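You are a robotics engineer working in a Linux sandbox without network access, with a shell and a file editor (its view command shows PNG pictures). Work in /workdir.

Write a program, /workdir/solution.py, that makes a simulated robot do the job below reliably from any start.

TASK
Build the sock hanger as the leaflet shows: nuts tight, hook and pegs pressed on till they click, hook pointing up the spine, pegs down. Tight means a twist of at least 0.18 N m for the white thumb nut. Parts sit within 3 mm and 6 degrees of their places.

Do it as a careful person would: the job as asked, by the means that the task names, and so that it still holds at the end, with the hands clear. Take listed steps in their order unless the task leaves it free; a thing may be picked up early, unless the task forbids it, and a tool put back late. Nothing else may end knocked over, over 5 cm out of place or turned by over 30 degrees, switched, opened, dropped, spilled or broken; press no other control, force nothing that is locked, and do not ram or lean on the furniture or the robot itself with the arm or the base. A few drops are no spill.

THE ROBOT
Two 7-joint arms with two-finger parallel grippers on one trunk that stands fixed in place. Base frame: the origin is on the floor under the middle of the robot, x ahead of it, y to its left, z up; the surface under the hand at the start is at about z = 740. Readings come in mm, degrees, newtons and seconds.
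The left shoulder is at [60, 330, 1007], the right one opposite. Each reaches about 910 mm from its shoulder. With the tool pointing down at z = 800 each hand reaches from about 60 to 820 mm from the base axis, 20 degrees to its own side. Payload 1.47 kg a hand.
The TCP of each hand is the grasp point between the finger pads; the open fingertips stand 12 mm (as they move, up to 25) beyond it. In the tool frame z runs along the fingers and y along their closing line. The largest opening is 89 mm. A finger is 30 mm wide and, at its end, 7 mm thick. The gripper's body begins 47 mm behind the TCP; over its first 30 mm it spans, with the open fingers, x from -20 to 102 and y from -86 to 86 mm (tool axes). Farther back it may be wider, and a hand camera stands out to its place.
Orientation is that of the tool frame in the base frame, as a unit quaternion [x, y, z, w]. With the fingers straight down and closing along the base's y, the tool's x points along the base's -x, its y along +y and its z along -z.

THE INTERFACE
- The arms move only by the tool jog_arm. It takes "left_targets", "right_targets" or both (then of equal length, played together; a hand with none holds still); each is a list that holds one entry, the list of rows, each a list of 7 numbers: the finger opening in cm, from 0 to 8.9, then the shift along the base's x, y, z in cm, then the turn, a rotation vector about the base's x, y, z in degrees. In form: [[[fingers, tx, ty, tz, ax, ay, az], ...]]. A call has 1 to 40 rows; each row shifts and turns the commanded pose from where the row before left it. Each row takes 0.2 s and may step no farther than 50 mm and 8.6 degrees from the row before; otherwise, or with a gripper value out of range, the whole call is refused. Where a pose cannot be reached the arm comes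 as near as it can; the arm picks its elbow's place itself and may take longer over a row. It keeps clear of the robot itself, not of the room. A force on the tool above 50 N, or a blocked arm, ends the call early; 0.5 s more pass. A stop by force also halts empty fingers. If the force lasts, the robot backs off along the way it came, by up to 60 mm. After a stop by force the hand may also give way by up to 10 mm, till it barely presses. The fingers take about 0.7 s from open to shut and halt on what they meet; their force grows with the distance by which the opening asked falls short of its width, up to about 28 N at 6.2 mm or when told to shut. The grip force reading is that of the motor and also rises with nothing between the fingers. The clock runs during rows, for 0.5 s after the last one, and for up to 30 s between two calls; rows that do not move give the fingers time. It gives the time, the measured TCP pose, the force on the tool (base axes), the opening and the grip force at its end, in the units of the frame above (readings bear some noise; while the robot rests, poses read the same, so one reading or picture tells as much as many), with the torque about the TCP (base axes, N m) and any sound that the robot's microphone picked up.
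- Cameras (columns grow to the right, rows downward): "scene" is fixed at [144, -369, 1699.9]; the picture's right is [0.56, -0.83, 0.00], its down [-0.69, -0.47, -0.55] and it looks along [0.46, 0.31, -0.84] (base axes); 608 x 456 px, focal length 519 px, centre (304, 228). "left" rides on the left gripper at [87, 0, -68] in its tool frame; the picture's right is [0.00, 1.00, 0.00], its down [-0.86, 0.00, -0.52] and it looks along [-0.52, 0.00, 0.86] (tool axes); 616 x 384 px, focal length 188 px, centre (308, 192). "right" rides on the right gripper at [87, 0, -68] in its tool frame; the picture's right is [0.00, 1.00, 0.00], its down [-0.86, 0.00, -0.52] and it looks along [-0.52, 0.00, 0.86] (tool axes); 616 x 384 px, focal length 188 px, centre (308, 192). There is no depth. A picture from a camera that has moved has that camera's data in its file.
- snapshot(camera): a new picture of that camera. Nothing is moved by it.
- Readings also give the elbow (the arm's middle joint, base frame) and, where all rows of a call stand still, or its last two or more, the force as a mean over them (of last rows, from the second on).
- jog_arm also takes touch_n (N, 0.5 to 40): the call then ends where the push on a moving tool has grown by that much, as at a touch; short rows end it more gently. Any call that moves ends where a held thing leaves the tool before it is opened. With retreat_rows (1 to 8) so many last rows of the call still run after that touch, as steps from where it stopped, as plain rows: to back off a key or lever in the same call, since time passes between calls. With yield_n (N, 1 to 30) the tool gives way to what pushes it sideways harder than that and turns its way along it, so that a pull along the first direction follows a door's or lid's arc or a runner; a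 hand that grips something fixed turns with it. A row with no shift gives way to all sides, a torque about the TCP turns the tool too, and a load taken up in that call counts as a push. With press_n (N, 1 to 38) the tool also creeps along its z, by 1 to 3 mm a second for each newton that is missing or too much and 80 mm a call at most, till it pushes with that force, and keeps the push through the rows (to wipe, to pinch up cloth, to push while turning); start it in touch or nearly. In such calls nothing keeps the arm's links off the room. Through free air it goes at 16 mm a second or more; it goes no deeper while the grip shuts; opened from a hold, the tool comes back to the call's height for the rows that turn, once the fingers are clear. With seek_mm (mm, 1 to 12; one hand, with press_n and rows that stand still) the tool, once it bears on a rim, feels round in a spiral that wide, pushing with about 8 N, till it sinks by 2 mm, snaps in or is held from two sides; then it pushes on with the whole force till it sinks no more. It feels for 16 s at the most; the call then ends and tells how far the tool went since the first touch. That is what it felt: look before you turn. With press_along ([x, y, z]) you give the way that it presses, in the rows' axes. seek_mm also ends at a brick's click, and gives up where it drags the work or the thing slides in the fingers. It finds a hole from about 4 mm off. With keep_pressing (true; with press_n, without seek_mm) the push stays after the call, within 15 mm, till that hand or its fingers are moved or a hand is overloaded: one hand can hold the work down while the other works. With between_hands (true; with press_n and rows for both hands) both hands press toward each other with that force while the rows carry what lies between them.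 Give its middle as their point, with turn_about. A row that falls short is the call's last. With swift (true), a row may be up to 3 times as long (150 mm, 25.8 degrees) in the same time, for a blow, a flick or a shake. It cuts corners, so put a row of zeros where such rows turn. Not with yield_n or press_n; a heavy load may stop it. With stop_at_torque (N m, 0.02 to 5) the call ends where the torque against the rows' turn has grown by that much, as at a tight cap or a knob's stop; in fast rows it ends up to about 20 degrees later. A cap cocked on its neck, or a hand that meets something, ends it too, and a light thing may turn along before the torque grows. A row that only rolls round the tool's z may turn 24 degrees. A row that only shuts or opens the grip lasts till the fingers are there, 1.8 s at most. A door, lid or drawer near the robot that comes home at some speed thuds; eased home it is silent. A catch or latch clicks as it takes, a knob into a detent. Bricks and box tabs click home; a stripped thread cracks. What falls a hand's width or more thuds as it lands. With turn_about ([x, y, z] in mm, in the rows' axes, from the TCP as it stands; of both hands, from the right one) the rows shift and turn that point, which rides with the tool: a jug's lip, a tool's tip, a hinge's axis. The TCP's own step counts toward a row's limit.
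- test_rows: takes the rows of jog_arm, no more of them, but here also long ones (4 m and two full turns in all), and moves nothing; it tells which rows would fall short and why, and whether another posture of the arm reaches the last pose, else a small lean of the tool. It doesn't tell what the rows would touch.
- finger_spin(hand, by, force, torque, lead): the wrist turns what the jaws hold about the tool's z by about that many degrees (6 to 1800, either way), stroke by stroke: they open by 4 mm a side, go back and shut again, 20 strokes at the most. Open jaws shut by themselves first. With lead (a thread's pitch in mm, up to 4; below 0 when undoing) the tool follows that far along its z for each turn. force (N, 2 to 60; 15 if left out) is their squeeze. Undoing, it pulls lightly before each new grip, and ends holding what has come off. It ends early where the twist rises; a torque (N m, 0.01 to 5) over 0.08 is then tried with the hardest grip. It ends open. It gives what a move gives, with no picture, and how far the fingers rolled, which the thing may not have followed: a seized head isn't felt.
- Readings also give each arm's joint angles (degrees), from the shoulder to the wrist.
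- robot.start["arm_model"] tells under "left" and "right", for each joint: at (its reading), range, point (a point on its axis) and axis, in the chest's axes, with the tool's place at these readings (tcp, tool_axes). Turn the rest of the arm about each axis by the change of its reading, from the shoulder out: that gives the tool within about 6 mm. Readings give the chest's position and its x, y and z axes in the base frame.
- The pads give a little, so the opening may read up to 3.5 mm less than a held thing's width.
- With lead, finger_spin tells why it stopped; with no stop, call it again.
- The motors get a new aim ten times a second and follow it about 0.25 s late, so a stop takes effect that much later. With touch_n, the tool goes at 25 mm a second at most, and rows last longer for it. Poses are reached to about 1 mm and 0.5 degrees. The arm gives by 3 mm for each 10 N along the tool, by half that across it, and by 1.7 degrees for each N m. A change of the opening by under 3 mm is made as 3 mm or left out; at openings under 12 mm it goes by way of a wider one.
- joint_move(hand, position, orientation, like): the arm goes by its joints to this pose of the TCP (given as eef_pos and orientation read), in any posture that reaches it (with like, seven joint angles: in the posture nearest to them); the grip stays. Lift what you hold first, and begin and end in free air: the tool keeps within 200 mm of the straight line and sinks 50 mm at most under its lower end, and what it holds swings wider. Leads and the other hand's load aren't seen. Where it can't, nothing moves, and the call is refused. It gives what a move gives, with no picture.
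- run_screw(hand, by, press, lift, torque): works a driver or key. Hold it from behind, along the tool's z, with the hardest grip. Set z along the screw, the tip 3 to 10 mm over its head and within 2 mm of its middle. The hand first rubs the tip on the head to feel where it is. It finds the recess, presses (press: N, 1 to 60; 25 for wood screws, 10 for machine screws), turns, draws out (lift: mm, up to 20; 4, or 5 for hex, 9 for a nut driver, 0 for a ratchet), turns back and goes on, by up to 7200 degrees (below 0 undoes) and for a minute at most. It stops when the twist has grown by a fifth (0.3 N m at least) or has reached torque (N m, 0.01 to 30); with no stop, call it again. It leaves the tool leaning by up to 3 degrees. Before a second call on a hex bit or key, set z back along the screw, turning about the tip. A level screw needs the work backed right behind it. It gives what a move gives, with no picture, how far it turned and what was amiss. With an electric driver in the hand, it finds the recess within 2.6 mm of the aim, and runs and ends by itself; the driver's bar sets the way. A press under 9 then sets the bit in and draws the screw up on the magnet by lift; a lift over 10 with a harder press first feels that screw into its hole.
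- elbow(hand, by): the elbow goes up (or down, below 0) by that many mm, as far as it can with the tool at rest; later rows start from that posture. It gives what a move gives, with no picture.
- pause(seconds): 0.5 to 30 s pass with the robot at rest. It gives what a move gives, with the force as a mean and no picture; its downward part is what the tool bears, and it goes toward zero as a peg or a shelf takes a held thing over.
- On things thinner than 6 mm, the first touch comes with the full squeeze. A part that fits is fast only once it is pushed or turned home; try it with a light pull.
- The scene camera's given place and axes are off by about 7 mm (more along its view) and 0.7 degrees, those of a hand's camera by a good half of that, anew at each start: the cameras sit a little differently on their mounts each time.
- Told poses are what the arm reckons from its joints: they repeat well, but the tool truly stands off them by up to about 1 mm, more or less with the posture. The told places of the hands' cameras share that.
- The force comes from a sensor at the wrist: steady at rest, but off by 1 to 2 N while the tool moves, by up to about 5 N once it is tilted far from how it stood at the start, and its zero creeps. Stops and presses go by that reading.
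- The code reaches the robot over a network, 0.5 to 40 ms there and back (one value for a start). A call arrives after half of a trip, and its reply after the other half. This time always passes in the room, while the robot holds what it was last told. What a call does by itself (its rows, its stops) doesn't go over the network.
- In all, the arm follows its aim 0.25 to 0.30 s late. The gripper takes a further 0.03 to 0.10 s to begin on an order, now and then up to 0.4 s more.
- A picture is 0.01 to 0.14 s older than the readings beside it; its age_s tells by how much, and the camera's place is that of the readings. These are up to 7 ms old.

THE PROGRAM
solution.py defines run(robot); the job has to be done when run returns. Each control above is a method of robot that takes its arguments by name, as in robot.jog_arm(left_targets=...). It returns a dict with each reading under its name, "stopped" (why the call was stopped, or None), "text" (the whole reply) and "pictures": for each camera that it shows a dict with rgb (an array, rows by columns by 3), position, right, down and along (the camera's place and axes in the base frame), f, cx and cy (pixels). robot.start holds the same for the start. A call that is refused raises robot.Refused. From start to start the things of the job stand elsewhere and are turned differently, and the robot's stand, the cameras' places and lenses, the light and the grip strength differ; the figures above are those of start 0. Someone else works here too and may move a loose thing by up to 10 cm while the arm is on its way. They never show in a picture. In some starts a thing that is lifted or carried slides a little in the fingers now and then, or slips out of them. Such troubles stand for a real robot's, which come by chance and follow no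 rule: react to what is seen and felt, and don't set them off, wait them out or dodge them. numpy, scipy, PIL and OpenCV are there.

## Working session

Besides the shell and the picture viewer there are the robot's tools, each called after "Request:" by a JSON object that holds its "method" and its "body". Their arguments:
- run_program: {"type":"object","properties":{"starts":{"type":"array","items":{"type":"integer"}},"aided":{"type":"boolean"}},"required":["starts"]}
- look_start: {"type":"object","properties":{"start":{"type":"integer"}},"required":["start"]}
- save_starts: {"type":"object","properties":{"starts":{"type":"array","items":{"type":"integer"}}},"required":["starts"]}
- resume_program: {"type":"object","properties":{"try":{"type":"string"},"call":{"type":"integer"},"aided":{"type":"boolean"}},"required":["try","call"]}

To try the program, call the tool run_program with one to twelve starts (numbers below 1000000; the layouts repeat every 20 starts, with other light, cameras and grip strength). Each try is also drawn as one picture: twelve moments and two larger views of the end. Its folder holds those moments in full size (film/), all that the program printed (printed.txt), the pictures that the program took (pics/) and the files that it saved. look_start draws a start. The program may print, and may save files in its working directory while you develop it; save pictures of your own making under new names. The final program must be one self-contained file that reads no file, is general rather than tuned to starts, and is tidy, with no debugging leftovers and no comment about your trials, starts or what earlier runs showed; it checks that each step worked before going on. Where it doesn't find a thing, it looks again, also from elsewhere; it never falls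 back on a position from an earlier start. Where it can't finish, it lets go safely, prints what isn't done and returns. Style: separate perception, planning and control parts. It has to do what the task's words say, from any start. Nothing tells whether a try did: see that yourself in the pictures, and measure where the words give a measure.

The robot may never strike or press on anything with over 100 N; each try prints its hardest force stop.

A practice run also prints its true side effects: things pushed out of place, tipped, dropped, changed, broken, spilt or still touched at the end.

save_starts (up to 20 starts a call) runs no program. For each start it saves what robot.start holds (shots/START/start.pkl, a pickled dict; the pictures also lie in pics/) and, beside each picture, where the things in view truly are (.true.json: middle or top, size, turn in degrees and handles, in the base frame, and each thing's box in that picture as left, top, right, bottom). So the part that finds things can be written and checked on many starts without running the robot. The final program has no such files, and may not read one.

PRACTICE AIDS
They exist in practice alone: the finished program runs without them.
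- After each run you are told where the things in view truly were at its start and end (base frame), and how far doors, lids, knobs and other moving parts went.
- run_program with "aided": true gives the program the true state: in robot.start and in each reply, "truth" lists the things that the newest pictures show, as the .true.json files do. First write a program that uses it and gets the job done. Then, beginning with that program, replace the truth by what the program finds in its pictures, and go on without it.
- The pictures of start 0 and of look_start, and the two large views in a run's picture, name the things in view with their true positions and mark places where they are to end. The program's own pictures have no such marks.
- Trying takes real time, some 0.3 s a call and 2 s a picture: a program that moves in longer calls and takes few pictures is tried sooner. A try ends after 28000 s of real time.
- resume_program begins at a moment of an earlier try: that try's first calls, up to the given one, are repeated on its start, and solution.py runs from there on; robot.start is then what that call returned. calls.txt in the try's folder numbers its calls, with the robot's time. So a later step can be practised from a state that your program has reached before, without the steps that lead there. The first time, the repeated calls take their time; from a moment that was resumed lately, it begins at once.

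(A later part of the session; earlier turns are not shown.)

View /workdir/v/a.png

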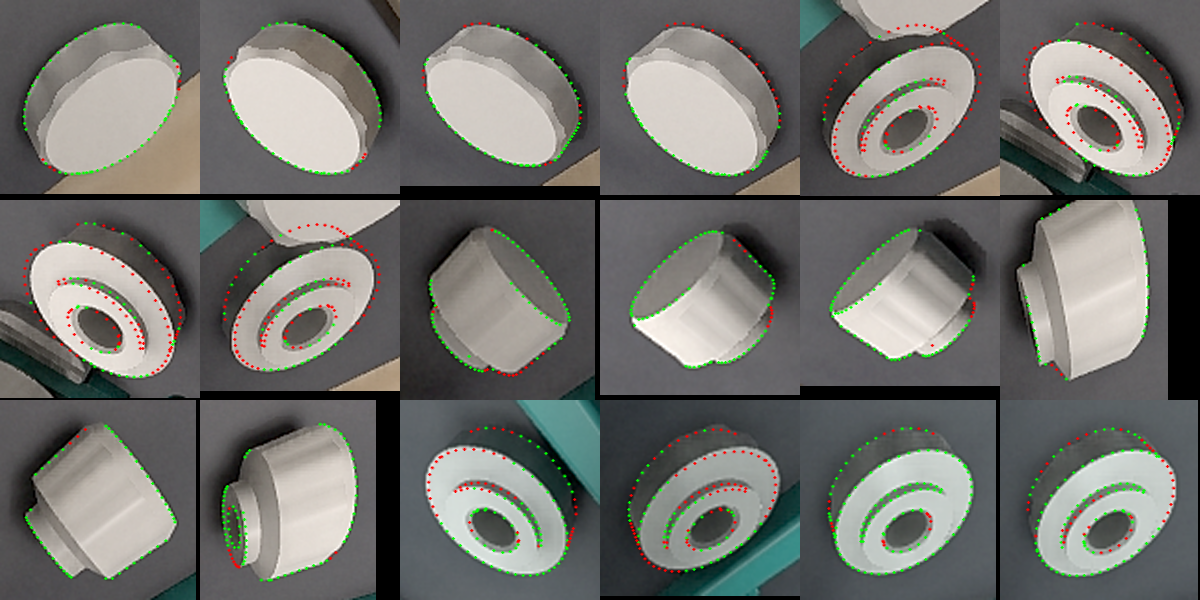

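```bash
cd /workdir && wc -l src/*.py && cat src/00_head.py src/10_robot.py src/20_parts.py
```

```text
   87 src/00_head.py
   98 src/10_robot.py
  218 src/20_parts.py
  646 src/30_perception.py
  397 src/40_planning.py
  201 src/50_control.py
  320 src/60_job.py
 1967 total
"""Builds the sock hanger of the leaflet: spine, two bars, two nuts, hook, ten pegs.

Lengths are in mm, angles in degrees, poses are 4x4 matrices in the base frame.
The file runs from geometry and part models over perception, planning and control to the job itself.
"""
from collections import namedtuple
from copy import copy
from dataclasses import dataclass, replace
from functools import cache
from itertools import product

import cv2
import numpy as np
from scipy.optimize import least_squares
from scipy.spatial import ConvexHull, cKDTree
from scipy.spatial.transform import Rotation


class Setback(Exception):
    """A step didn't go as planned; the job looks again and tries anew."""


# ======================================================================================================
# Geometry
# ======================================================================================================

UP = np.array([0.0, 0.0, 1.0])


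def pose_of(position, rotation=np.eye(3)):
    pose = np.eye(4)
    pose[:3, :3], pose[:3, 3] = rotation, position
    return pose


def shifted(x=0.0, y=0.0, z=0.0):
    return pose_of((x, y, z))


def turned(axis, angle):
    return pose_of((0, 0, 0), Rotation.from_euler(axis, angle, degrees=True).as_matrix())


def level(x, y, z, yaw):
    return shifted(x, y, z) @ turned('z', yaw)


def twisted(twist):
    return pose_of(twist[:3], Rotation.from_rotvec(twist[3:]).as_matrix())


def nudged(pose, step):
    """The pose shifted and turned about its own origin, both in base axes."""
    return pose_of(pose[:3, 3] + step[:3], Rotation.from_rotvec(step[3:]).as_matrix() @ pose[:3, :3])


def inverse(pose):
    return pose_of(-pose[:3, :3].T @ pose[:3, 3], pose[:3, :3].T)


def apply(pose, points):
    return np.asarray(points, float) @ pose[:3, :3].T + pose[:3, 3]


def bearing(vector):
    return float(np.degrees(np.arctan2(vector[1], vector[0])))


def direction(angle):
    return np.array([np.cos(np.radians(angle)), np.sin(np.radians(angle)), 0.0])


def wrapped(angle):
    return (angle + 180) % 360 - 180


def yaw_of(pose):
    return wrapped(bearing(pose[:3, 1]) - 90)


def tilt_of(pose):
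    return float(np.degrees(np.arccos(np.clip(pose[2, 2], -1, 1))))


def gap(a, b):
    """The distance of two points as seen from above."""
    return float(np.hypot(a[0] - b[0], a[1] - b[1]))


# ======================================================================================================
# The robot's build
# ======================================================================================================

SIDE = {'left': 1, 'right': -1}
SHOULDER = {name: np.array([60.0, 330.0 * side, 1007.0]) for name, side in SIDE.items()}
ARM_SPAN = 649.0                # shoulder to wrist, stretched
WRIST_BEHIND, WRIST_ASIDE = 247.0, 76.0
CAMERA = pose_of((87, 0, -68), np.array([(0, 1, 0), (-0.856, 0, -0.517), (-0.517, 0, 0.856)]).T)
FINGER_HALF_WIDTH, FINGER_THICKNESS = 15.0, 7.0
FINGER_BOXES = 8                # so many of the gripper's boxes make up the fingers
TABLE_Z = 740.0


def fingertip(opening):
    """How far the fingertips stand beyond the TCP; they swing on an arc."""
    return float(np.sqrt(54.7 ** 2 - (opening / 2 - 9) ** 2) - 29.4)


def gripper_boxes(opening):
    """Rows of (low corner, high corner) in the tool frame: fingers, knuckles, body, camera."""
    half, tip = opening / 2, fingertip(opening)
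    boxes = []
    for y0, y1, z0, z1 in ((0, FINGER_THICKNESS, -40, 0), (0, 13, -50, -18), (0, 24, -60, -42), (0, 40, -75, -54)):
        for side in (-1, 1):
            ys = sorted((side * (half + y0), side * (half + y1)))
            boxes.append(((-FINGER_HALF_WIDTH, ys[0], tip + z0), (FINGER_HALF_WIDTH, ys[1], tip + z1)))
    boxes += [((-20, -65, -80), (20, 65, -47)), ((-45, -65, -300), (45, 65, -80)), ((20, -30, -105), (104, 30, -47))]
    return np.array(boxes, float)


def corners_of(box):
    return np.array(list(product(*box.T)))


@cache
def gripper_skin(opening):
    """Points on the edges of the gripper's boxes, in the tool frame."""
    points = []
    for low, high in gripper_boxes(opening):
        for axis in range(3):
            ticks = [(a, b) for a, b in zip(low, high)]
            ticks[axis] = np.linspace(low[axis], high[axis], 2 + int((high[axis] - low[axis]) / 14))
            points += product(*ticks)
    return np.unique(points, axis=0)


class Stance(namedtuple('Stance', 'position facing pitch')):
    """A tool pose whose closing line is level.

    The camera stands out in the direction `facing`; `pitch` swings the fingers from straight down toward it.
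    """

    @property
    def pose(self):
        return shifted(*self.position) @ turned('z', self.facing) @ turned('x', 180) @ turned('y', self.pitch)

    @classmethod
    def placing(cls, tool_point, at, facing, pitch=0.0):
        """The stance in which a point of the tool frame comes to lie at `at`."""
        return cls(np.asarray(at, float) - apply(cls((0, 0, 0), facing, pitch).pose, tool_point), facing, pitch)

    @classmethod
    def near(cls, pose):
        facing = bearing(pose[:3, 1]) + 90
        return cls(pose[:3, 3].copy(), facing, bearing((-pose[2, 2], pose[:3, 2] @ direction(facing))))

    def moved(self, step):
        return self._replace(position=self.position + np.asarray(step, float))

    def raised(self, height):
        return self.moved(UP * height)


def heading(hand, position):
    return bearing(position - SHOULDER[hand])


def reach_to_spare(hand, stance):
    pose = stance.pose
    arm = SHOULDER[hand] - apply(pose, (0, 0, -WRIST_BEHIND))
    along = arm @ pose[:3, 2]
    aside = np.linalg.norm(arm - along * pose[:3, 2]) - WRIST_ASIDE
    return ARM_SPAN - np.hypot(along, aside)


def wrist_roll(hand, stance):
    """About how far the last joint is from the middle of its range, counterclockwise from above."""
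    return wrapped(stance.facing - heading(hand, stance.position))


def can_take(hand, stance, spare=8.0):
    """Whether the arm reaches the stance and stays clear of its own joints' limits and of the other arm."""
    wrist = apply(stance.pose, (0, 0, -WRIST_BEHIND))
    return (reach_to_spare(hand, stance) > spare and gap(wrist, SHOULDER[hand]) > 200
            and abs(wrist_roll(hand, stance)) < 150 - 1.2 * abs(stance.pitch) and stance.position[1] * SIDE[hand] > -200)


# ======================================================================================================
# The kit: every part is a union of convex solids, in its own frame with z = 0 where it lies flat
# ======================================================================================================

BOARD_THICKNESS = 10.0
STUD_Y = {'short': 26.0, 'long': -62.0}
HOOK_PIN_Y = 68.0
PIN_X = {'short': (48.0, 104.0), 'long': (36.0, 85.0, 134.0)}
PIN_Y = -15.0
BAR_HALF_LENGTH = {'short': 114.0, 'long': 144.0}
HUB_HEIGHT, BEAM_HEIGHT = 14.0, 11.8

Solid = namedtuple('Solid', 'corners is_hole', defaults=[False])


def arc(x, y, radius, start=0.0, end=360.0, count=16):
    angles = np.radians(np.linspace(start, end, count, endpoint=end - start < 360))
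    return np.c_[x + radius * np.cos(angles), y + radius * np.sin(angles)]


def rounded(x0, x1, y0, y1, r, count=5):
    return np.vstack([arc(x1 - r, y1 - r, r, 0, 90, count), arc(x0 + r, y1 - r, r, 90, 180, count),
                      arc(x0 + r, y0 + r, r, 180, 270, count), arc(x1 - r, y0 + r, r, 270, 360, count)])


def prism(outline, z0, z1):
    return Solid(np.vstack([np.c_[outline, np.full(len(outline), z)] for z in (z0, z1)]))


def block(x0, x1, y0, y1, z0, z1):
    return prism([(x0, y0), (x1, y0), (x1, y1), (x0, y1)], z0, z1)


def lathe(x, y, profile, count=16):
    """A round solid from (radius, z) pairs."""
    grown = 1 + 3.3 / count ** 2
    return Solid(np.vstack([np.c_[arc(x, y, r * grown, count=count), np.full(count, z)] for r, z in profile]))


def bore(x, y, radius, z0, z1):
    """The dark mouths of a hole."""
    return [lathe(x, y, [(radius, low), (radius, high)])._replace(is_hole=True)
            for low, high in ((z0 - 0.02, z0 + 0.5), (z1 - 0.5, z1 + 0.02))]


def tube(path, z, radius):
    steps = np.diff(path, axis=0)
    steps /= np.linalg.norm(steps, axis=1)[:, None]
    ways = np.vstack([steps[:1], steps[:-1] + steps[1:], steps[-1:]])
    ways /= np.linalg.norm(ways, axis=1)[:, None]
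    out, high = arc(0, 0, radius, count=12).T
    rings = [np.c_[p[0] - out * way[1], p[1] + out * way[0], z + high] for p, way in zip(path, ways)]
    return [Solid(np.vstack(rings[i:i + 2])) for i in range(len(steps))]


def spine_solids():
    solids = [prism(rounded(-11, 11, -78, 78, 6), 0, 4), lathe(0, HOOK_PIN_Y, [(2.7, 2), (2.7, 15.7), (1.9, 16.7)], 12)]
    for y in STUD_Y.values():
        solids += [block(-11, 11, y + side * 9.3, y + side * 12.6, 2, 7.3) for side in (-1, 1)]
        solids.append(lathe(0, y, [(4, 2), (4, 25.4), (2.4, 27)]))
    return solids


def bar_solids(kind):
    solids = [block(-22, 22, -9, 9, 5, HUB_HEIGHT), *bore(0, 0, 4.3, 5, HUB_HEIGHT)]
    section = rounded(-6, 6, 0, BEAM_HEIGHT, 1.5, 2)
    tab = np.vstack([[(-6, -4), (6, -4)], arc(-1, -16, 5, 180, 270, 4), arc(1, -16, 5, 270, 360, 4)])
    for side in (-1, 1):
        solids.append(block(side * 11.5, side * 22, -9, 9, 0, 6))
        solids.append(Solid(np.vstack([np.c_[np.full(len(section), side * x), section]
                                       for x in (20, BAR_HALF_LENGTH[kind])])))
        for x in side * np.array(PIN_X[kind]):
            solids += [prism(tab + (x, 0), 0, 2.3), lathe(x, PIN_Y, [(2.35, 2), (2.35, 11.2)], 12)]
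    return solids


def peg_solids():
    solids = [lathe(0, 0, [(6.3, 2.4), (6.3, 11.2)]), *bore(0, 0, 2.4, 2.4, 11.2), block(-2.3, 2.3, -26.4, -5, 4.5, 9.2)]
    handle = np.array([(6.4, -11.8), (9.7, -11.8), (6.1, -37.6), (3.35, -30.8)])
    jaw = np.array([(3.35, -30.8), (6.1, -37.6), (5.9, -47.4), (3.3, -58), (-0.1, -58), (-0.1, -36.4)])
    return solids + [prism(outline * (side, 1), 0, 11) for outline in (handle, jaw) for side in (-1, 1)]


def hook_solids():
    path = np.vstack([[(0, 15)], arc(0, 47.7, 23, -89.5, 204.5, 13)])
    return [lathe(0, 0, [(9.05, 5.8), (9.05, 16)], 20), *bore(0, 0, 3.05, 5.8, 16),
            block(-4.55, 4.55, 7, 15.9, 6.5, 12.7), *tube(path, 4.8, 4.66)]


def nut_solids():
    return [lathe(0, 0, [(12.3, 0), (12.9, 1.2), (12.9, 17.6)], 24), bore(0, 0, 4.2, 0, 18)[0]]


class Shape:
    """A part's model: what hides what, where its edges show, and points on it for tests of clearance."""

    def __init__(self, colour, solids, weight_at):
        self.colour, self.weight_at = colour, np.array(weight_at, float)
        self.bodies = [solid.corners for solid in solids if not solid.is_hole]
        planes, self.first_plane, shade, samples = [], [], [], []
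        for solid in solids:
            hull = ConvexHull(solid.corners)
            faces = hull.equations[np.unique(hull.equations.round(3), axis=0, return_index=True)[1]]
            self.first_plane.append(len(planes))
            planes += list(faces)
            shade += [0.0 if solid.is_hole else 1.0] * len(faces)
            samples += self._edge_samples(hull)
        self.planes, self.shade = np.array(planes, np.float32), np.array(shade)
        self.owner = np.searchsorted(self.first_plane, np.arange(len(planes)), 'right') - 1
        self.points, self.tangent, self.normal_a, self.normal_b, self.length = map(np.array, zip(*samples))
        self.sharp = (self.normal_a * self.normal_b).sum(1) < 0.75
        self.cloud = self.points[np.unique((self.points / 3).round(), axis=0, return_index=True)[1]]
        corners = np.vstack(self.bodies)
        self.hull = corners[ConvexHull(corners).vertices]
        self.middle = (corners.min(0) + corners.max(0)) / 2
        self.radius = np.linalg.norm(self.hull - self.middle, axis=1).max()

    @staticmethod
    def _edge_samples(hull, spacing=1.5):
        samples, normals = [], hull.equations[:, :3]
        for face, (corners, neighbours) in enumerate(zip(hull.simplices, hull.neighbors)):
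            for opposite, other in enumerate(neighbours):
                if other > face and normals[face] @ normals[other] < 0.9995:
                    a, b = hull.points[np.delete(corners, opposite)]
                    length = np.linalg.norm(b - a)
                    count = max(1, round(length / spacing))
                    samples += [(a + (b - a) * (i + 0.5) / count, (b - a) / length, normals[face], normals[other],
                                 length / count) for i in range(count)]
        return samples

    def cast(self, eye, rays):
        """For each ray the distance to the first hit and the plane that it hits."""
        slope = rays.astype(np.float32) @ self.planes[:, :3].T
        slope[slope == 0] = 1e-9
        depth = -(self.planes[:, :3] @ eye.astype(np.float32) + self.planes[:, 3]) / slope
        enters = np.where(slope < 0, depth, -np.inf)
        near = np.maximum.reduceat(enters, self.first_plane, axis=1)
        far = np.minimum.reduceat(np.where(slope > 0, depth, np.inf), self.first_plane, axis=1)
        near[(near > far) | (near < 0)] = np.inf
        return near.min(1), np.where(self.owner == near.argmin(1)[:, None], enters, -np.inf).argmax(1)

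    def edges(self, eye, up):
        """The edge samples that show: index, way to the darker or outer side, whether outline, seen length."""
        ray = self.points - eye
        distance = np.linalg.norm(ray, axis=1)
        ray /= distance[:, None]
        front_a, front_b = (ray * self.normal_a).sum(1) < 0, (ray * self.normal_b).sum(1) < 0
        side = np.cross(ray, self.tangent)
        size = np.linalg.norm(side, axis=1)
        index = np.flatnonzero(((front_a != front_b) | (front_a & self.sharp)) & (size > 0.3))
        ray, distance, size, side = ray[index], distance[index], size[index], side[index] / size[index, None]
        aside = side * (0.25 / distance)[:, None]
        depth, plane = self.cast(eye, np.vstack([ray + aside, ray - aside]))
        tone = self.shade[plane] * (0.4 + 0.6 * np.clip(self.planes[plane, :3] @ up, 0, 1))
        tone = np.where(np.isfinite(depth), tone, -1).reshape(2, -1)
        behind = depth.reshape(2, -1).min(0) - distance
        shows = (behind > -2.6) & (behind < 3) & (np.abs(tone[0] - tone[1]) > 0.3)
        side *= np.sign(tone[1] - tone[0])[:, None]
        return index[shows], side[shows], tone.min(0)[shows] < 0, (self.length[index] * size)[shows]


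SHAPES = {
    'spine': Shape('white', spine_solids(), (0, -3, 4)),
    'hook': Shape('white', hook_solids(), (2, 36, 6)),
    'nut': Shape('white', nut_solids(), (0, 0, 9)),
    'long': Shape('teal', bar_solids('long'), (0, -1, 6)),
    'short': Shape('teal', bar_solids('short'), (0, -1, 6)),
    'peg': Shape('pink', peg_solids(), (0, -29, 6)),
}


Seat = namedtuple('Seat', 'name kind parent place')

LEAFLET = [Seat('spine', 'spine', None, np.eye(4)),
           *(Seat(f'{bar} bar', bar, 'spine', shifted(y=y)) for bar, y in STUD_Y.items()),
           *(Seat(f'nut of the {bar} bar', 'nut', 'spine', shifted(y=STUD_Y[bar], z=HUB_HEIGHT)) for bar in ('long', 'short')),
           Seat('hook', 'hook', 'spine', shifted(y=HOOK_PIN_Y)),
           *(Seat(f'peg {number} of the {bar} bar', 'peg', f'{bar} bar', shifted(x, PIN_Y)) for bar in PIN_X
             for number, x in enumerate(sorted(side * x for x in PIN_X[bar] for side in (-1, 1)), 1))]

# How high over its seat a part is when it bears on the top of its pin, and when it has slid on as far as it goes.
Fit = namedtuple('Fit', 'entry rest')
FITS = {'short': Fit(22, 0), 'long': Fit(22, 0), 'nut': Fit(13, 7.2), 'hook': Fit(11, 2), 'peg': Fit(9.5, 1.5)}
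# Where the fingertips press a part on, and how far they are open: the hook's pin comes up between them.
PRESSES = {'hook': ((0, 0, 18), 9.0), 'peg': ((0, -9, 12.5), 0.0)}


@dataclass(eq=False)
class Part:
    kind: str
    pose: np.ndarray
    blur: float = np.inf        # mm per pixel of the sharpest picture that it was fitted to
    examined: bool = False      # whether a close look has told which way up and round it lies

    @property
    def shape(self):
        return SHAPES[self.kind]

    @property
    def middle(self):
        return apply(self.pose, self.shape.middle)

    @property
    def cloud(self):
        return apply(self.pose, self.shape.cloud)

    @property
    def hull(self):
        return apply(self.pose, self.shape.hull)

    @property
    def bodies(self):
        return [apply(self.pose, body) for body in self.shape.bodies]

    def at(self, pose):
        return replace(self, pose=pose)
```

```bash
cd /workdir && cat src/40_planning.py
```

```text
# ======================================================================================================
# Planning
# ======================================================================================================

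HEADROOM = 46.0         # hands and what they carry travel this far above the board
ELBOW_ROOM = 20.0       # parts lie this far apart, so that a finger fits between them
RELAY_COST = 6.0        # of laying a part down and taking it anew
X, Y, Z = np.eye(3)

# A grip: the point between the pads, their closing line, the part's width there, how far the tips reach below.
# Each kind's first grip is the one that it is built in with; the others serve to move it or to turn it over.
Grip = namedtuple('Grip', 'point across width below')
Hold = namedtuple('Hold', 'hand grip stance opening width held cost fits', defaults=[False])


def bar_grips(kind):
    between_tabs = np.mean(PIN_X[kind][:2])
    return [Grip((0, 0, 11), Y, 18, 3), Grip((0, 0, 7), Z, 14, 5),
            *(Grip((side * between_tabs, 0, 7), Y, 12, 4) for side in (-1, 1)),
            *(Grip((side * PIN_X[kind][0], -16, 1.2), X, 12, 5) for side in (-1, 1))]


GRIPS = {
    'spine': [Grip((0, -18, 3), X, 22, 2.2), *(Grip((0, y, 5), X, 22, 3.5) for y in STUD_Y.values()),
              Grip((0, STUD_Y['short'], 20), Y, 8, 6)],
    'short': bar_grips('short'),
    'long': bar_grips('long'),
    'nut': [*(Grip((0, 0, 10), direction(angle), 27, 5) for angle in range(0, 180, 15)), Grip((0, 0, 9), Z, 18, 6)],
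    'hook': [Grip((0, 0, 11), X, 18, 5), Grip((0, 47.7, 5), X, 55.3, 3.5)],
    'peg': [Grip((0, -13, 5.5), X, 19, 4), Grip((0, -26, 6), Y, 64.3, 6), Grip((0, -44, 5.5), X, 12, 4),
            Grip((0, -30, 5.5), Z, 11.2, 6)],
}
# The tool's pitch, and where across the pads the part is held: when the tool leans, at their lower corner.
POSTURES = ((0, 0), (0, -9), (0, 9), (15, -8), (-15, 8), (30, -10), (42, -10))
PARKED = {hand: Stance(np.array([330.0, 330.0 * side, TABLE_Z + 260]), 0.0, 0.0) for hand, side in SIDE.items()}


def hand_points(stance, opening, held=None):
    """Points on the gripper and on what it holds, the latter given in the tool frame."""
    points = gripper_skin(round(opening))
    return apply(stance.pose, np.vstack([points, held.cloud[::5], held.hull]) if held else points)


def clearance(stance, opening, points):
    """The least distance of the points from the gripper."""
    if not len(points):
        return np.inf
    local, boxes = apply(inverse(stance.pose), points)[:, None], gripper_boxes(opening)
    return np.linalg.norm(np.maximum(np.maximum(boxes[:, 0] - local, local - boxes[:, 1]), 0), axis=2).min()


def clouds_near(scene, spot, but):
    near = [part.cloud for part in scene.parts if part is not but and gap(part.middle, spot) < part.shape.radius + 130]
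    return np.vstack(near + [np.zeros((0, 3))])


def is_feasible(scene, hand, stance, opening, held=None):
    return (can_take(hand, stance) and can_take(hand, stance.raised(HEADROOM), spare=0)
            and scene.bench.room(hand_points(stance, opening, held)) > 10)


def holds(scene, part, grips, postures, skews=(0,)):
    """All ways for either hand to take the part, clear of everything else; fingers that close askew swing it round."""
    found, others = [], clouds_near(scene, part.middle, but=part)
    for grip, swing, (pitch, aside), skew in product(grips, (90, -90), postures, skews):
        across, point = part.pose[:3, :3] @ grip.across, apply(part.pose, grip.point)
        if abs(across[2]) > 0.6:
            continue
        sin, cos = np.sin(np.radians(pitch)), np.cos(np.radians(pitch))
        opening = min(grip.width + 13 + 6 * abs(across[2]) + 0.6 * abs(skew), 88)
        tip = max(fingertip(grip.width), fingertip(opening))
        depth = (grip.below - FINGER_HALF_WIDTH * abs(sin) - aside * sin) / cos
        stance = Stance.placing((aside, 0, tip - depth), point, wrapped(bearing(across) + skew + swing), pitch)
        skin = np.vstack([hand_points(stance, width) for width in (opening, grip.width)])
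        stance = stance.raised(max(0, (scene.bench.ground_z(skin, margin=3) + 0.6 - skin[:, 2]).max()))
        hands = [hand for hand in SIDE if is_feasible(scene, hand, stance, opening)]
        if not hands:
            continue

        local = apply(inverse(stance.pose), part.cloud)
        bite = local[(np.abs(local[:, 0]) < FINGER_HALF_WIDTH) & (np.abs(local[:, 1]) < opening / 2)
                     & (local[:, 2] < fingertip(grip.width) - 1.5), 1]
        room = min(clearance(stance, opening, others), clearance(stance, grip.width, others),
                   clearance(stance, opening, part.cloud) + 2)
        if not len(bite) or np.ptp(bite) < grip.width * np.hypot(*across[:2]) - 2.2 or room < 2.5:
            continue

        levelling = Rotation.align_vectors([direction(bearing(across) + skew)], [across])[0].as_matrix()
        held = part.at(inverse(stance.pose) @ pose_of(point, levelling) @ shifted(*-point) @ part.pose)
        width = max(grip.width, np.ptp(bite) * (abs(across[2]) < 0.1))
        cost = (abs(pitch) / 15 + abs(aside) / 18 + 3 * abs(across[2]) + max(0, 6 - room) / 2
                + gap(point, apply(part.pose, part.shape.weight_at)) / 40 + 0.7 * (grip.width != grips[0].width)
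                + abs(skew) * grip.width / 300)
        for hand in hands:
            strain = max(0, abs(wrist_roll(hand, stance)) - 110) / 30 + max(0, 30 - reach_to_spare(hand, stance)) / 20
            found.append(Hold(hand, grip, stance, opening, width, held, cost + strain + max(0, -SIDE[hand] * point[1]) / 150))
    return found


def seat_pose(scene, seat, site):
    """Where the seat's part is to end; `site` stands in for the spine until that is in place."""
    if seat.parent is None:
        return site
    if seat.parent in scene.built:
        return scene.built[seat.parent].pose @ seat.place
    return seat_pose(scene, next(other for other in LEAFLET if other.name == seat.parent), site) @ seat.place


def stance_for(held, pose, hand):
    """The upright stance that brings the held part to the pose; a nut may have any yaw."""
    facing = heading(hand, pose[:3, 3]) if held.kind == 'nut' else Stance.near(pose @ inverse(held.pose)).facing
    return Stance.placing(held.pose[:3, 3], pose[:3, 3], facing)


def fitting_holds(scene, part, pose):
    """The holds with which the part can go straight to that pose."""
    if tilt_of(part.pose) > 3:
        return []
    found = holds(scene, part, GRIPS[part.kind][:-1 if part.kind == 'nut' else 1], POSTURES[:1])
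    if part.kind in ('peg', 'hook'):        # the camera has to stand out on the far side of the hanger
        found = [hold for hold in found if hold.held.pose[0, 1] > 0]
    return [hold._replace(cost=hold.cost + max(0, abs(wrist_roll(hold.hand, goal)) - 110) / 30, fits=True) for hold in found
            if is_feasible(scene, hold.hand, goal := stance_for(hold.held, pose, hold.hand), hold.opening, hold.held)]


def release_pitch(hold):
    """The pitch at which the held part is as upright as the hand can make it, and the tilt that then remains."""
    up = hold.held.pose[:3, 2]
    if abs(up[1]) > 0.7:
        return hold.stance.pitch, 90.0
    upright = bearing((-up[2], up[0]))
    pitch = float(np.clip(upright, -25, 60))
    return pitch, abs(upright - pitch)


def moving_holds(scene, part):
    """The holds with which the part can be laid elsewhere; those that turn it face up cost least."""
    found, tilt = [], tilt_of(part.pose)
    grips = GRIPS[part.kind]
    for hold in holds(scene, part, grips, POSTURES) or holds(scene, part, grips, POSTURES, (18, -18, 32, -32)):
        pitch, left = release_pitch(hold)
        if left < 40 or left < tilt - 45 or abs(left - tilt) < 15:
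            points = hand_points(hold.stance._replace(pitch=pitch), hold.grip.width, hold.held)
            drop = apply(hold.stance._replace(pitch=pitch).pose, hold.held.hull)[:, 2].min() - points[:, 2].min()
            found.append(hold._replace(cost=hold.cost + left / 10 + drop / 3 + hold.grip.width / 100))
    return found


def best_hold(scene, part, pose, bias):
    """The best way to take the part, if it can straight to `pose`; None if there is none. `bias` adds to the costs."""
    found = [] if pose is None else fitting_holds(scene, part, pose)
    if not found or min(hold.cost + bias(hold) for hold in found) > RELAY_COST:
        found += [hold._replace(cost=hold.cost + RELAY_COST) for hold in moving_holds(scene, part)]
    return min((hold._replace(cost=hold.cost + bias(hold)) for hold in found), key=lambda hold: hold.cost, default=None)


def next_part(scene, seat, site, bias):
    """The part to take next for that seat, and the pose that it is to reach, or None if it is only in the way."""
    pose = seat_pose(scene, seat, site)
    blocking = in_the_way(scene, seat.kind, pose)
    if len(blocking) > 1 or (blocking and blocking[0].kind != seat.kind):
        wanted, pose = [part for part in blocking if part.kind != seat.kind] or blocking, None
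    else:
        wanted = blocking or scene.loose_ones(seat.kind)
    ranked = [(hold.cost + gap(part.middle, site[:3, 3]) / 100, part) for part in wanted
              if (hold := best_hold(scene, part, pose, bias))]
    if ranked:
        return min(ranked, key=lambda entry: entry[0])[1], pose
    for part in wanted:
        if not part.examined:
            return part, pose
        for other in in_the_way(scene, part.kind, part.pose):
            if other is not part and best_hold(scene, other, None, bias):
                return other, None
    raise Setback('no hand can get hold of the part')


def free_ground(scene, part, site):
    """A map of how much room a part laid there would have; the edge of the board leaves none."""
    bench, taken = scene.bench, np.zeros(GRID_SIZE, np.uint8)
    seated = [Part(seat.kind, seat_pose(scene, seat, site)) for seat in LEAFLET]
    for other in seated + [other for other in scene.parts if other is not part]:
        fill(taken, (other.hull[:, :2] - GRID_CORNER) / GRID_CELL, 1)
    cells = grid_points(bench.table_z)
    off_board = outside(bench.board, cells)
    standing = np.min([outside(planes, cells) for planes in bench.leaflets + bench.walls], axis=0)
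    on_table = np.minimum(np.minimum(off_board - 5, -outside(bench.table, cells) - 20), standing - 80)
    support = np.where(off_board < 0, ELBOW_ROOM - 6 - off_board, on_table)
    return np.minimum(GRID_CELL * cv2.distanceTransform(1 - taken, cv2.DIST_L2, 5), support)


def resting_place(scene, part, hold, site, goal):
    """The stance in which the hand lays the part down, handy for taking it on to `goal`; None if there is none."""
    bench, room, (pitch, left) = scene.bench, free_ground(scene, part, site), release_pitch(hold)
    spots = grid_points(bench.board_z)[::5, ::5][room[::5, ::5] > 12]
    next_hands = [hand for hand in SIDE if gap(goal, SHOULDER[hand]) < 700] or list(SIDE)
    awkward = np.min([np.abs(np.linalg.norm((spots - SHOULDER[hand])[:, :2], axis=1) - 510)
                      + np.maximum(0, -SIDE[hand] * spots[:, 1]) / 2 for hand in next_hands], axis=0)
    spot_cost = (np.linalg.norm(spots - goal, axis=1) / 300 + np.linalg.norm(spots - part.middle, axis=1) / 600
                 + np.maximum(0, awkward - 140) / 15 + 2 * (outside(bench.board, spots) > 0))
    ranked = []
    for facing in range(-180, 180, 15):
        lying = hold.held.at(Stance((0, 0, 0), facing, pitch).pose @ hold.held.pose)
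        outline = np.unique(((lying.cloud - lying.middle)[:, :2] / 6).round(), axis=0) * 6
        cells = ((spots[:, None, :2] + outline - GRID_CORNER) / GRID_CELL).round().astype(int)
        ease = room[cells[..., 1].clip(0, GRID_SIZE[0] - 1), cells[..., 0].clip(0, GRID_SIZE[1] - 1)].min(1)
        askew = abs(wrapped(bearing(lying.pose[:3, 1 if left < 40 else 2]) - bench.ahead))
        cost = (spot_cost + np.maximum(0, 35 - ease) / 10 + 5 * (ease < ELBOW_ROOM) + max(0, askew - 45) / 25
                + abs(wrapped(facing - hold.stance.facing)) / 360)
        ranked += [(cost[i], facing, spots[i]) for i in np.flatnonzero(ease > 12)]
    for _, facing, spot in sorted(ranked, key=lambda entry: entry[0]):
        stance = Stance.placing(hold.held.middle, spot, facing, pitch)
        if can_take(hold.hand, stance):
            stance = stance.raised(bench.ground_z(spot) - hand_points(stance, hold.grip.width, hold.held)[:, 2].min())
            if (is_feasible(scene, hold.hand, stance, hold.opening, hold.held)
                    and clearance(stance, hold.opening, clouds_near(scene, spot, but=part)) > 6):
                return stance
    return None


def in_the_way(scene, kind, pose, margin=ELBOW_ROOM - 3):
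    """The loose parts that lie where a part of this kind is to go."""
    place = cKDTree(apply(pose, SHAPES[kind].cloud)[:, :2])
    return [part for part in scene.loose if place.query(part.cloud[:, :2])[0].min() < margin]


def site_cost(scene, site):
    """How ill a pose of the spine suits the job: all seats have to be on the board and within reach."""
    unbuilt = Scene(scene.bench)
    seated = [Part(seat.kind, seat_pose(unbuilt, seat, site)) for seat in LEAFLET]
    cost = abs(wrapped(bearing(site[:3, 1]) - scene.bench.ahead)) / 10
    for part in seated:
        overhang = outside(scene.bench.board, part.hull).max()
        spans = {hand: gap(part.pose[:3, 3], SHOULDER[hand]) + max(0, -SIDE[hand] * part.pose[1, 3] - 150) * 4
                 for hand in SIDE}
        if overhang > 12 or min(spans.values()) > 700:
            return np.inf
        nearby = [other.middle[1] for other in scene.loose_ones(part.kind)] or [0]
        handy = spans['left' if np.median(nearby) > 0 else 'right']
        cost += max(0, overhang + 4) / 20 + min(max(0, handy - 670) / 40, 1)
    return cost


def choose_site(scene):
    """The pose of the spine, hook away from the robot, at which the fewest parts have to be cleared away."""
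    bench, order = scene.bench, [seat.kind for seat in LEAFLET]
    unbuilt = Scene(bench)
    plan = [cKDTree(apply(seat_pose(unbuilt, seat, np.eye(4)), SHAPES[seat.kind].cloud)[:, :2]) for seat in LEAFLET]
    ranked = []
    for x, y in product(range(380, 700, 8), range(-120, 121, 12)):
        site = level(x, y, bench.board_z, bench.ahead - 90)
        if (cost := site_cost(scene, site)) < np.inf:
            for part in scene.loose:
                local = apply(inverse(site), part.cloud[::6])[:, :2]
                earlier = plan[:order.index(part.kind)]
                if np.abs(local).min(0).max() < 180 and any(seat.query(local)[0].min() < ELBOW_ROOM for seat in earlier):
                    cost += 2 if part.kind in PIN_X else 1
            ranked.append((cost + x / 200 + abs(y) / 200, x, y))
    if not ranked:
        raise Setback('the board has no place within reach to build on')
    return level(*min(ranked)[1:], bench.board_z, bench.ahead - 90)


def viewpoint(scene, target, at_hand, merit_of):
    """The hand and stance for a close picture of the target; `merit_of` may favour some places of the camera."""
    ranked = []
    sight_lines = [np.array([right, down, 1]) for right in (0, 0.6, -0.6) for down in (-0.15, -0.55)]
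    for hand, swing, pitch, lift in product(SIDE, range(-120, 121, 30), (0, -25, 20, 40), (0, 40, 80)):
        stance = Stance(np.zeros(3), heading(hand, target) + swing, pitch)
        stance = stance.raised(scene.bench.board_z + HEADROOM + lift - hand_points(stance, 0)[:, 2].min())
        camera = stance.pose @ CAMERA
        for line in sight_lines:
            sight = camera[:3, :3] @ line
            eye = target + sight * (camera[2, 3] - target[2]) / sight[2]
            blur = np.sum((eye - target) ** 2) / (eye - target)[2] / 188
            cost = blur + abs(pitch) / 200 + abs(swing) / 400 + gap(eye, SHOULDER[hand]) / 1000 - merit_of(eye)
            ranked.append((cost + 0.4 * (hand != at_hand), hand, stance.moved(eye - camera[:3, 3])))
    for _, hand, stance in sorted(ranked, key=lambda entry: entry[0]):
        if can_take(hand, stance) and scene.bench.room(hand_points(stance, 0)) > 15:
            return hand, stance
    raise Setback('no camera gets near enough')


def side_view(part, side):
    """Favours cameras that look at the part aslant, from one of its long sides."""
    across = direction(bearing(part.pose[:3, 0 if part.kind in PIN_X else 1]) + 90 * side)
    return lambda eye: 3 * min((eye - part.middle) @ across / np.linalg.norm(eye - part.middle), 0.7)


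def survey_stances(hand):
    return [Stance.placing(CAMERA[:3, 3], (x, y * SIDE[hand], TABLE_Z + 350), 0.0, pitch)
            for x, y, pitch in ((470, 330, 25), (470, 120, 25), (650, 120, 30), (650, 330, 30))]


def search_spots(scene):
    """Spots all over the table, in an order that is quick to visit."""
    spots = grid_points(scene.bench.board_z)[::55, 20::50]
    spots[1::2] = spots[1::2, ::-1]
    return [spot for spot in spots.reshape(-1, 3) if outside(scene.bench.table, spot) < 0 < scene.bench.room(spot)]


def probing_stance(scene, hand):
    """The shut fingertips on a bare spot of the board."""
    spots = grid_points(scene.bench.board_z)[::5, ::5].reshape(-1, 3)
    taken = cKDTree(np.vstack([part.cloud for part in scene.parts] + [np.zeros((1, 3))]))
    room = np.minimum(taken.query(spots)[0], -outside(scene.bench.board, spots))
    spot = spots[np.argmax(np.minimum(room, 45) - np.linalg.norm(spots[:, :2] - (520, 100 * SIDE[hand]), axis=1) / 25)]
    return Stance.placing((0, 0, fingertip(0)), spot, heading(hand, spot))


def calibration_tours(scene, hand, targets):
    """Sets of stances that show some of the targets from three sides, the richest first."""
    ranked = []
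    for target in targets:
        ahead = heading(hand, target.middle)
        tour = [Stance.placing(CAMERA[:3, 3], target.middle + direction(ahead + swing) * beyond + UP * 145, ahead + swing)
                for swing, beyond in ((-95, 15), (0, 15), (0, 90), (95, 15))]
        if all(is_feasible(scene, hand, stance, 0) for stance in tour):
            company = sum(gap(other.middle, target.middle) < 120 for other in targets)
            ranked.append((gap(target.middle, (500, 100 * SIDE[hand])) / 120 - min(company, 4), tour))
    return [tour for _, tour in sorted(ranked, key=lambda entry: entry[0])]


def holding_stance(scene, hand):
    """The edge of the shut fingertips on the hand's own end of the long bar, leaning away; None if out of reach."""
    bar = scene.built['long bar'].pose
    outward = bar[:3, 0] * np.sign(bar[1, 0]) * SIDE[hand]
    spot = bar[:3, 3] + outward * (BAR_HALF_LENGTH['long'] - 6) + UP * BEAM_HEIGHT
    stances = [Stance.placing((FINGER_HALF_WIDTH, 0, fingertip(0)), spot, bearing(outward) + swing, -25.0)
               for swing in (0, 10, -10, 20, -20)]
    return next((stance for stance in stances if is_feasible(scene, hand, stance, 0)), None)


def tightening_roles(scene, nut):
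    """The hand that holds the hanger down and the one that spins the nut."""
    roles = [(holder, spinner) for holder, spinner in (('right', 'left'), ('left', 'right'))
             if holding_stance(scene, holder) and is_feasible(scene, spinner, spinning_stance(spinner, nut.pose), 0)]
    if not roles:
        raise Setback('the hands cannot both get at the hanger')
    return min(roles, key=lambda role: gap(nut.middle, SHOULDER[role[1]]) - 60 * (role[1] == 'left'))


def spinning_stance(hand, seat_pose):
    """The fingers round a nut, wherever it is on its thread."""
    return Stance.placing((0, 0, fingertip(28)), apply(seat_pose, (0, 0, 10.5)), heading(hand, seat_pose[:3, 3]))


def pressing_stance(scene, part, hands):
    """The hand and stance with which a hook or peg is pressed on."""
    point, opening = PRESSES[part.kind]
    stance = Stance.placing((0, 0, fingertip(opening)), apply(part.pose, point), bearing(part.pose[:3, 1]))
    for hand in hands:
        if is_feasible(scene, hand, stance, opening):
            return hand, stance, opening
    raise Setback('no hand can press there')


def between(hand, start, goal):
    """Stances along a straight move, rolling the way round that the wrist allows."""
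    swing = heading(hand, goal.position) - heading(hand, start.position)
    turn = wrist_roll(hand, goal) - wrist_roll(hand, start) + swing
    count = 2 + int(max(gap(start.position, goal.position) / 30, abs(turn) / 12, abs(goal.pitch - start.pitch) / 12))
    return [Stance(start.position + share * (goal.position - start.position), start.facing + share * turn,
                   start.pitch + share * (goal.pitch - start.pitch)) for share in np.linspace(0, 1, count)]


def route(scene, hand, start, goal, opening, held=None):
    """Stances that lead up from the start, over everything, round leaflet and walls, and down to the goal."""
    if gap(start.position, goal.position) < 12 and abs(wrapped(goal.facing - start.facing)) + abs(goal.pitch - start.pitch) < 10:
        return [goal]
    floor = scene.bench.board_z + HEADROOM

    def lifted(stance):
        return stance.raised(max(0, floor - hand_points(stance, opening, held)[:, 2].min()))

    first, last = lifted(start), lifted(goal)
    ways = [[]]
    for back, inward in ((0, 0), (70, 0), (140, 0), (70, 100), (140, 200)):
        near_start, near_goal = (stance.moved((-back, -np.clip(stance.position[1], -inward, inward), 0))
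                                 for stance in (first, last))
        for spot in (near_goal.position, near_start.position, (near_start.position + near_goal.position) / 2):
            ways.append([lifted(first._replace(position=spot)), lifted(last._replace(position=spot))])
    best = None
    for way in ways:
        stops = [first, *way, last]
        steps = [step for a, b in zip(stops, stops[1:]) for step in between(hand, a, b)]
        swept = np.vstack([hand_points(step, opening, held) for step in steps])
        room = min(scene.bench.room(swept), 15) + min(0, *(reach_to_spare(hand, step) + 10 for step in steps))
        if best is None or room > best[0] + 2:
            best = room, [stop.raised(max(0, floor - 8 - swept[:, 2].min())) for stop in stops]
        if room > 9:
            break
    if best[0] < -5:
        raise Setback('there is no free way')
    return best[1] + [goal]
```

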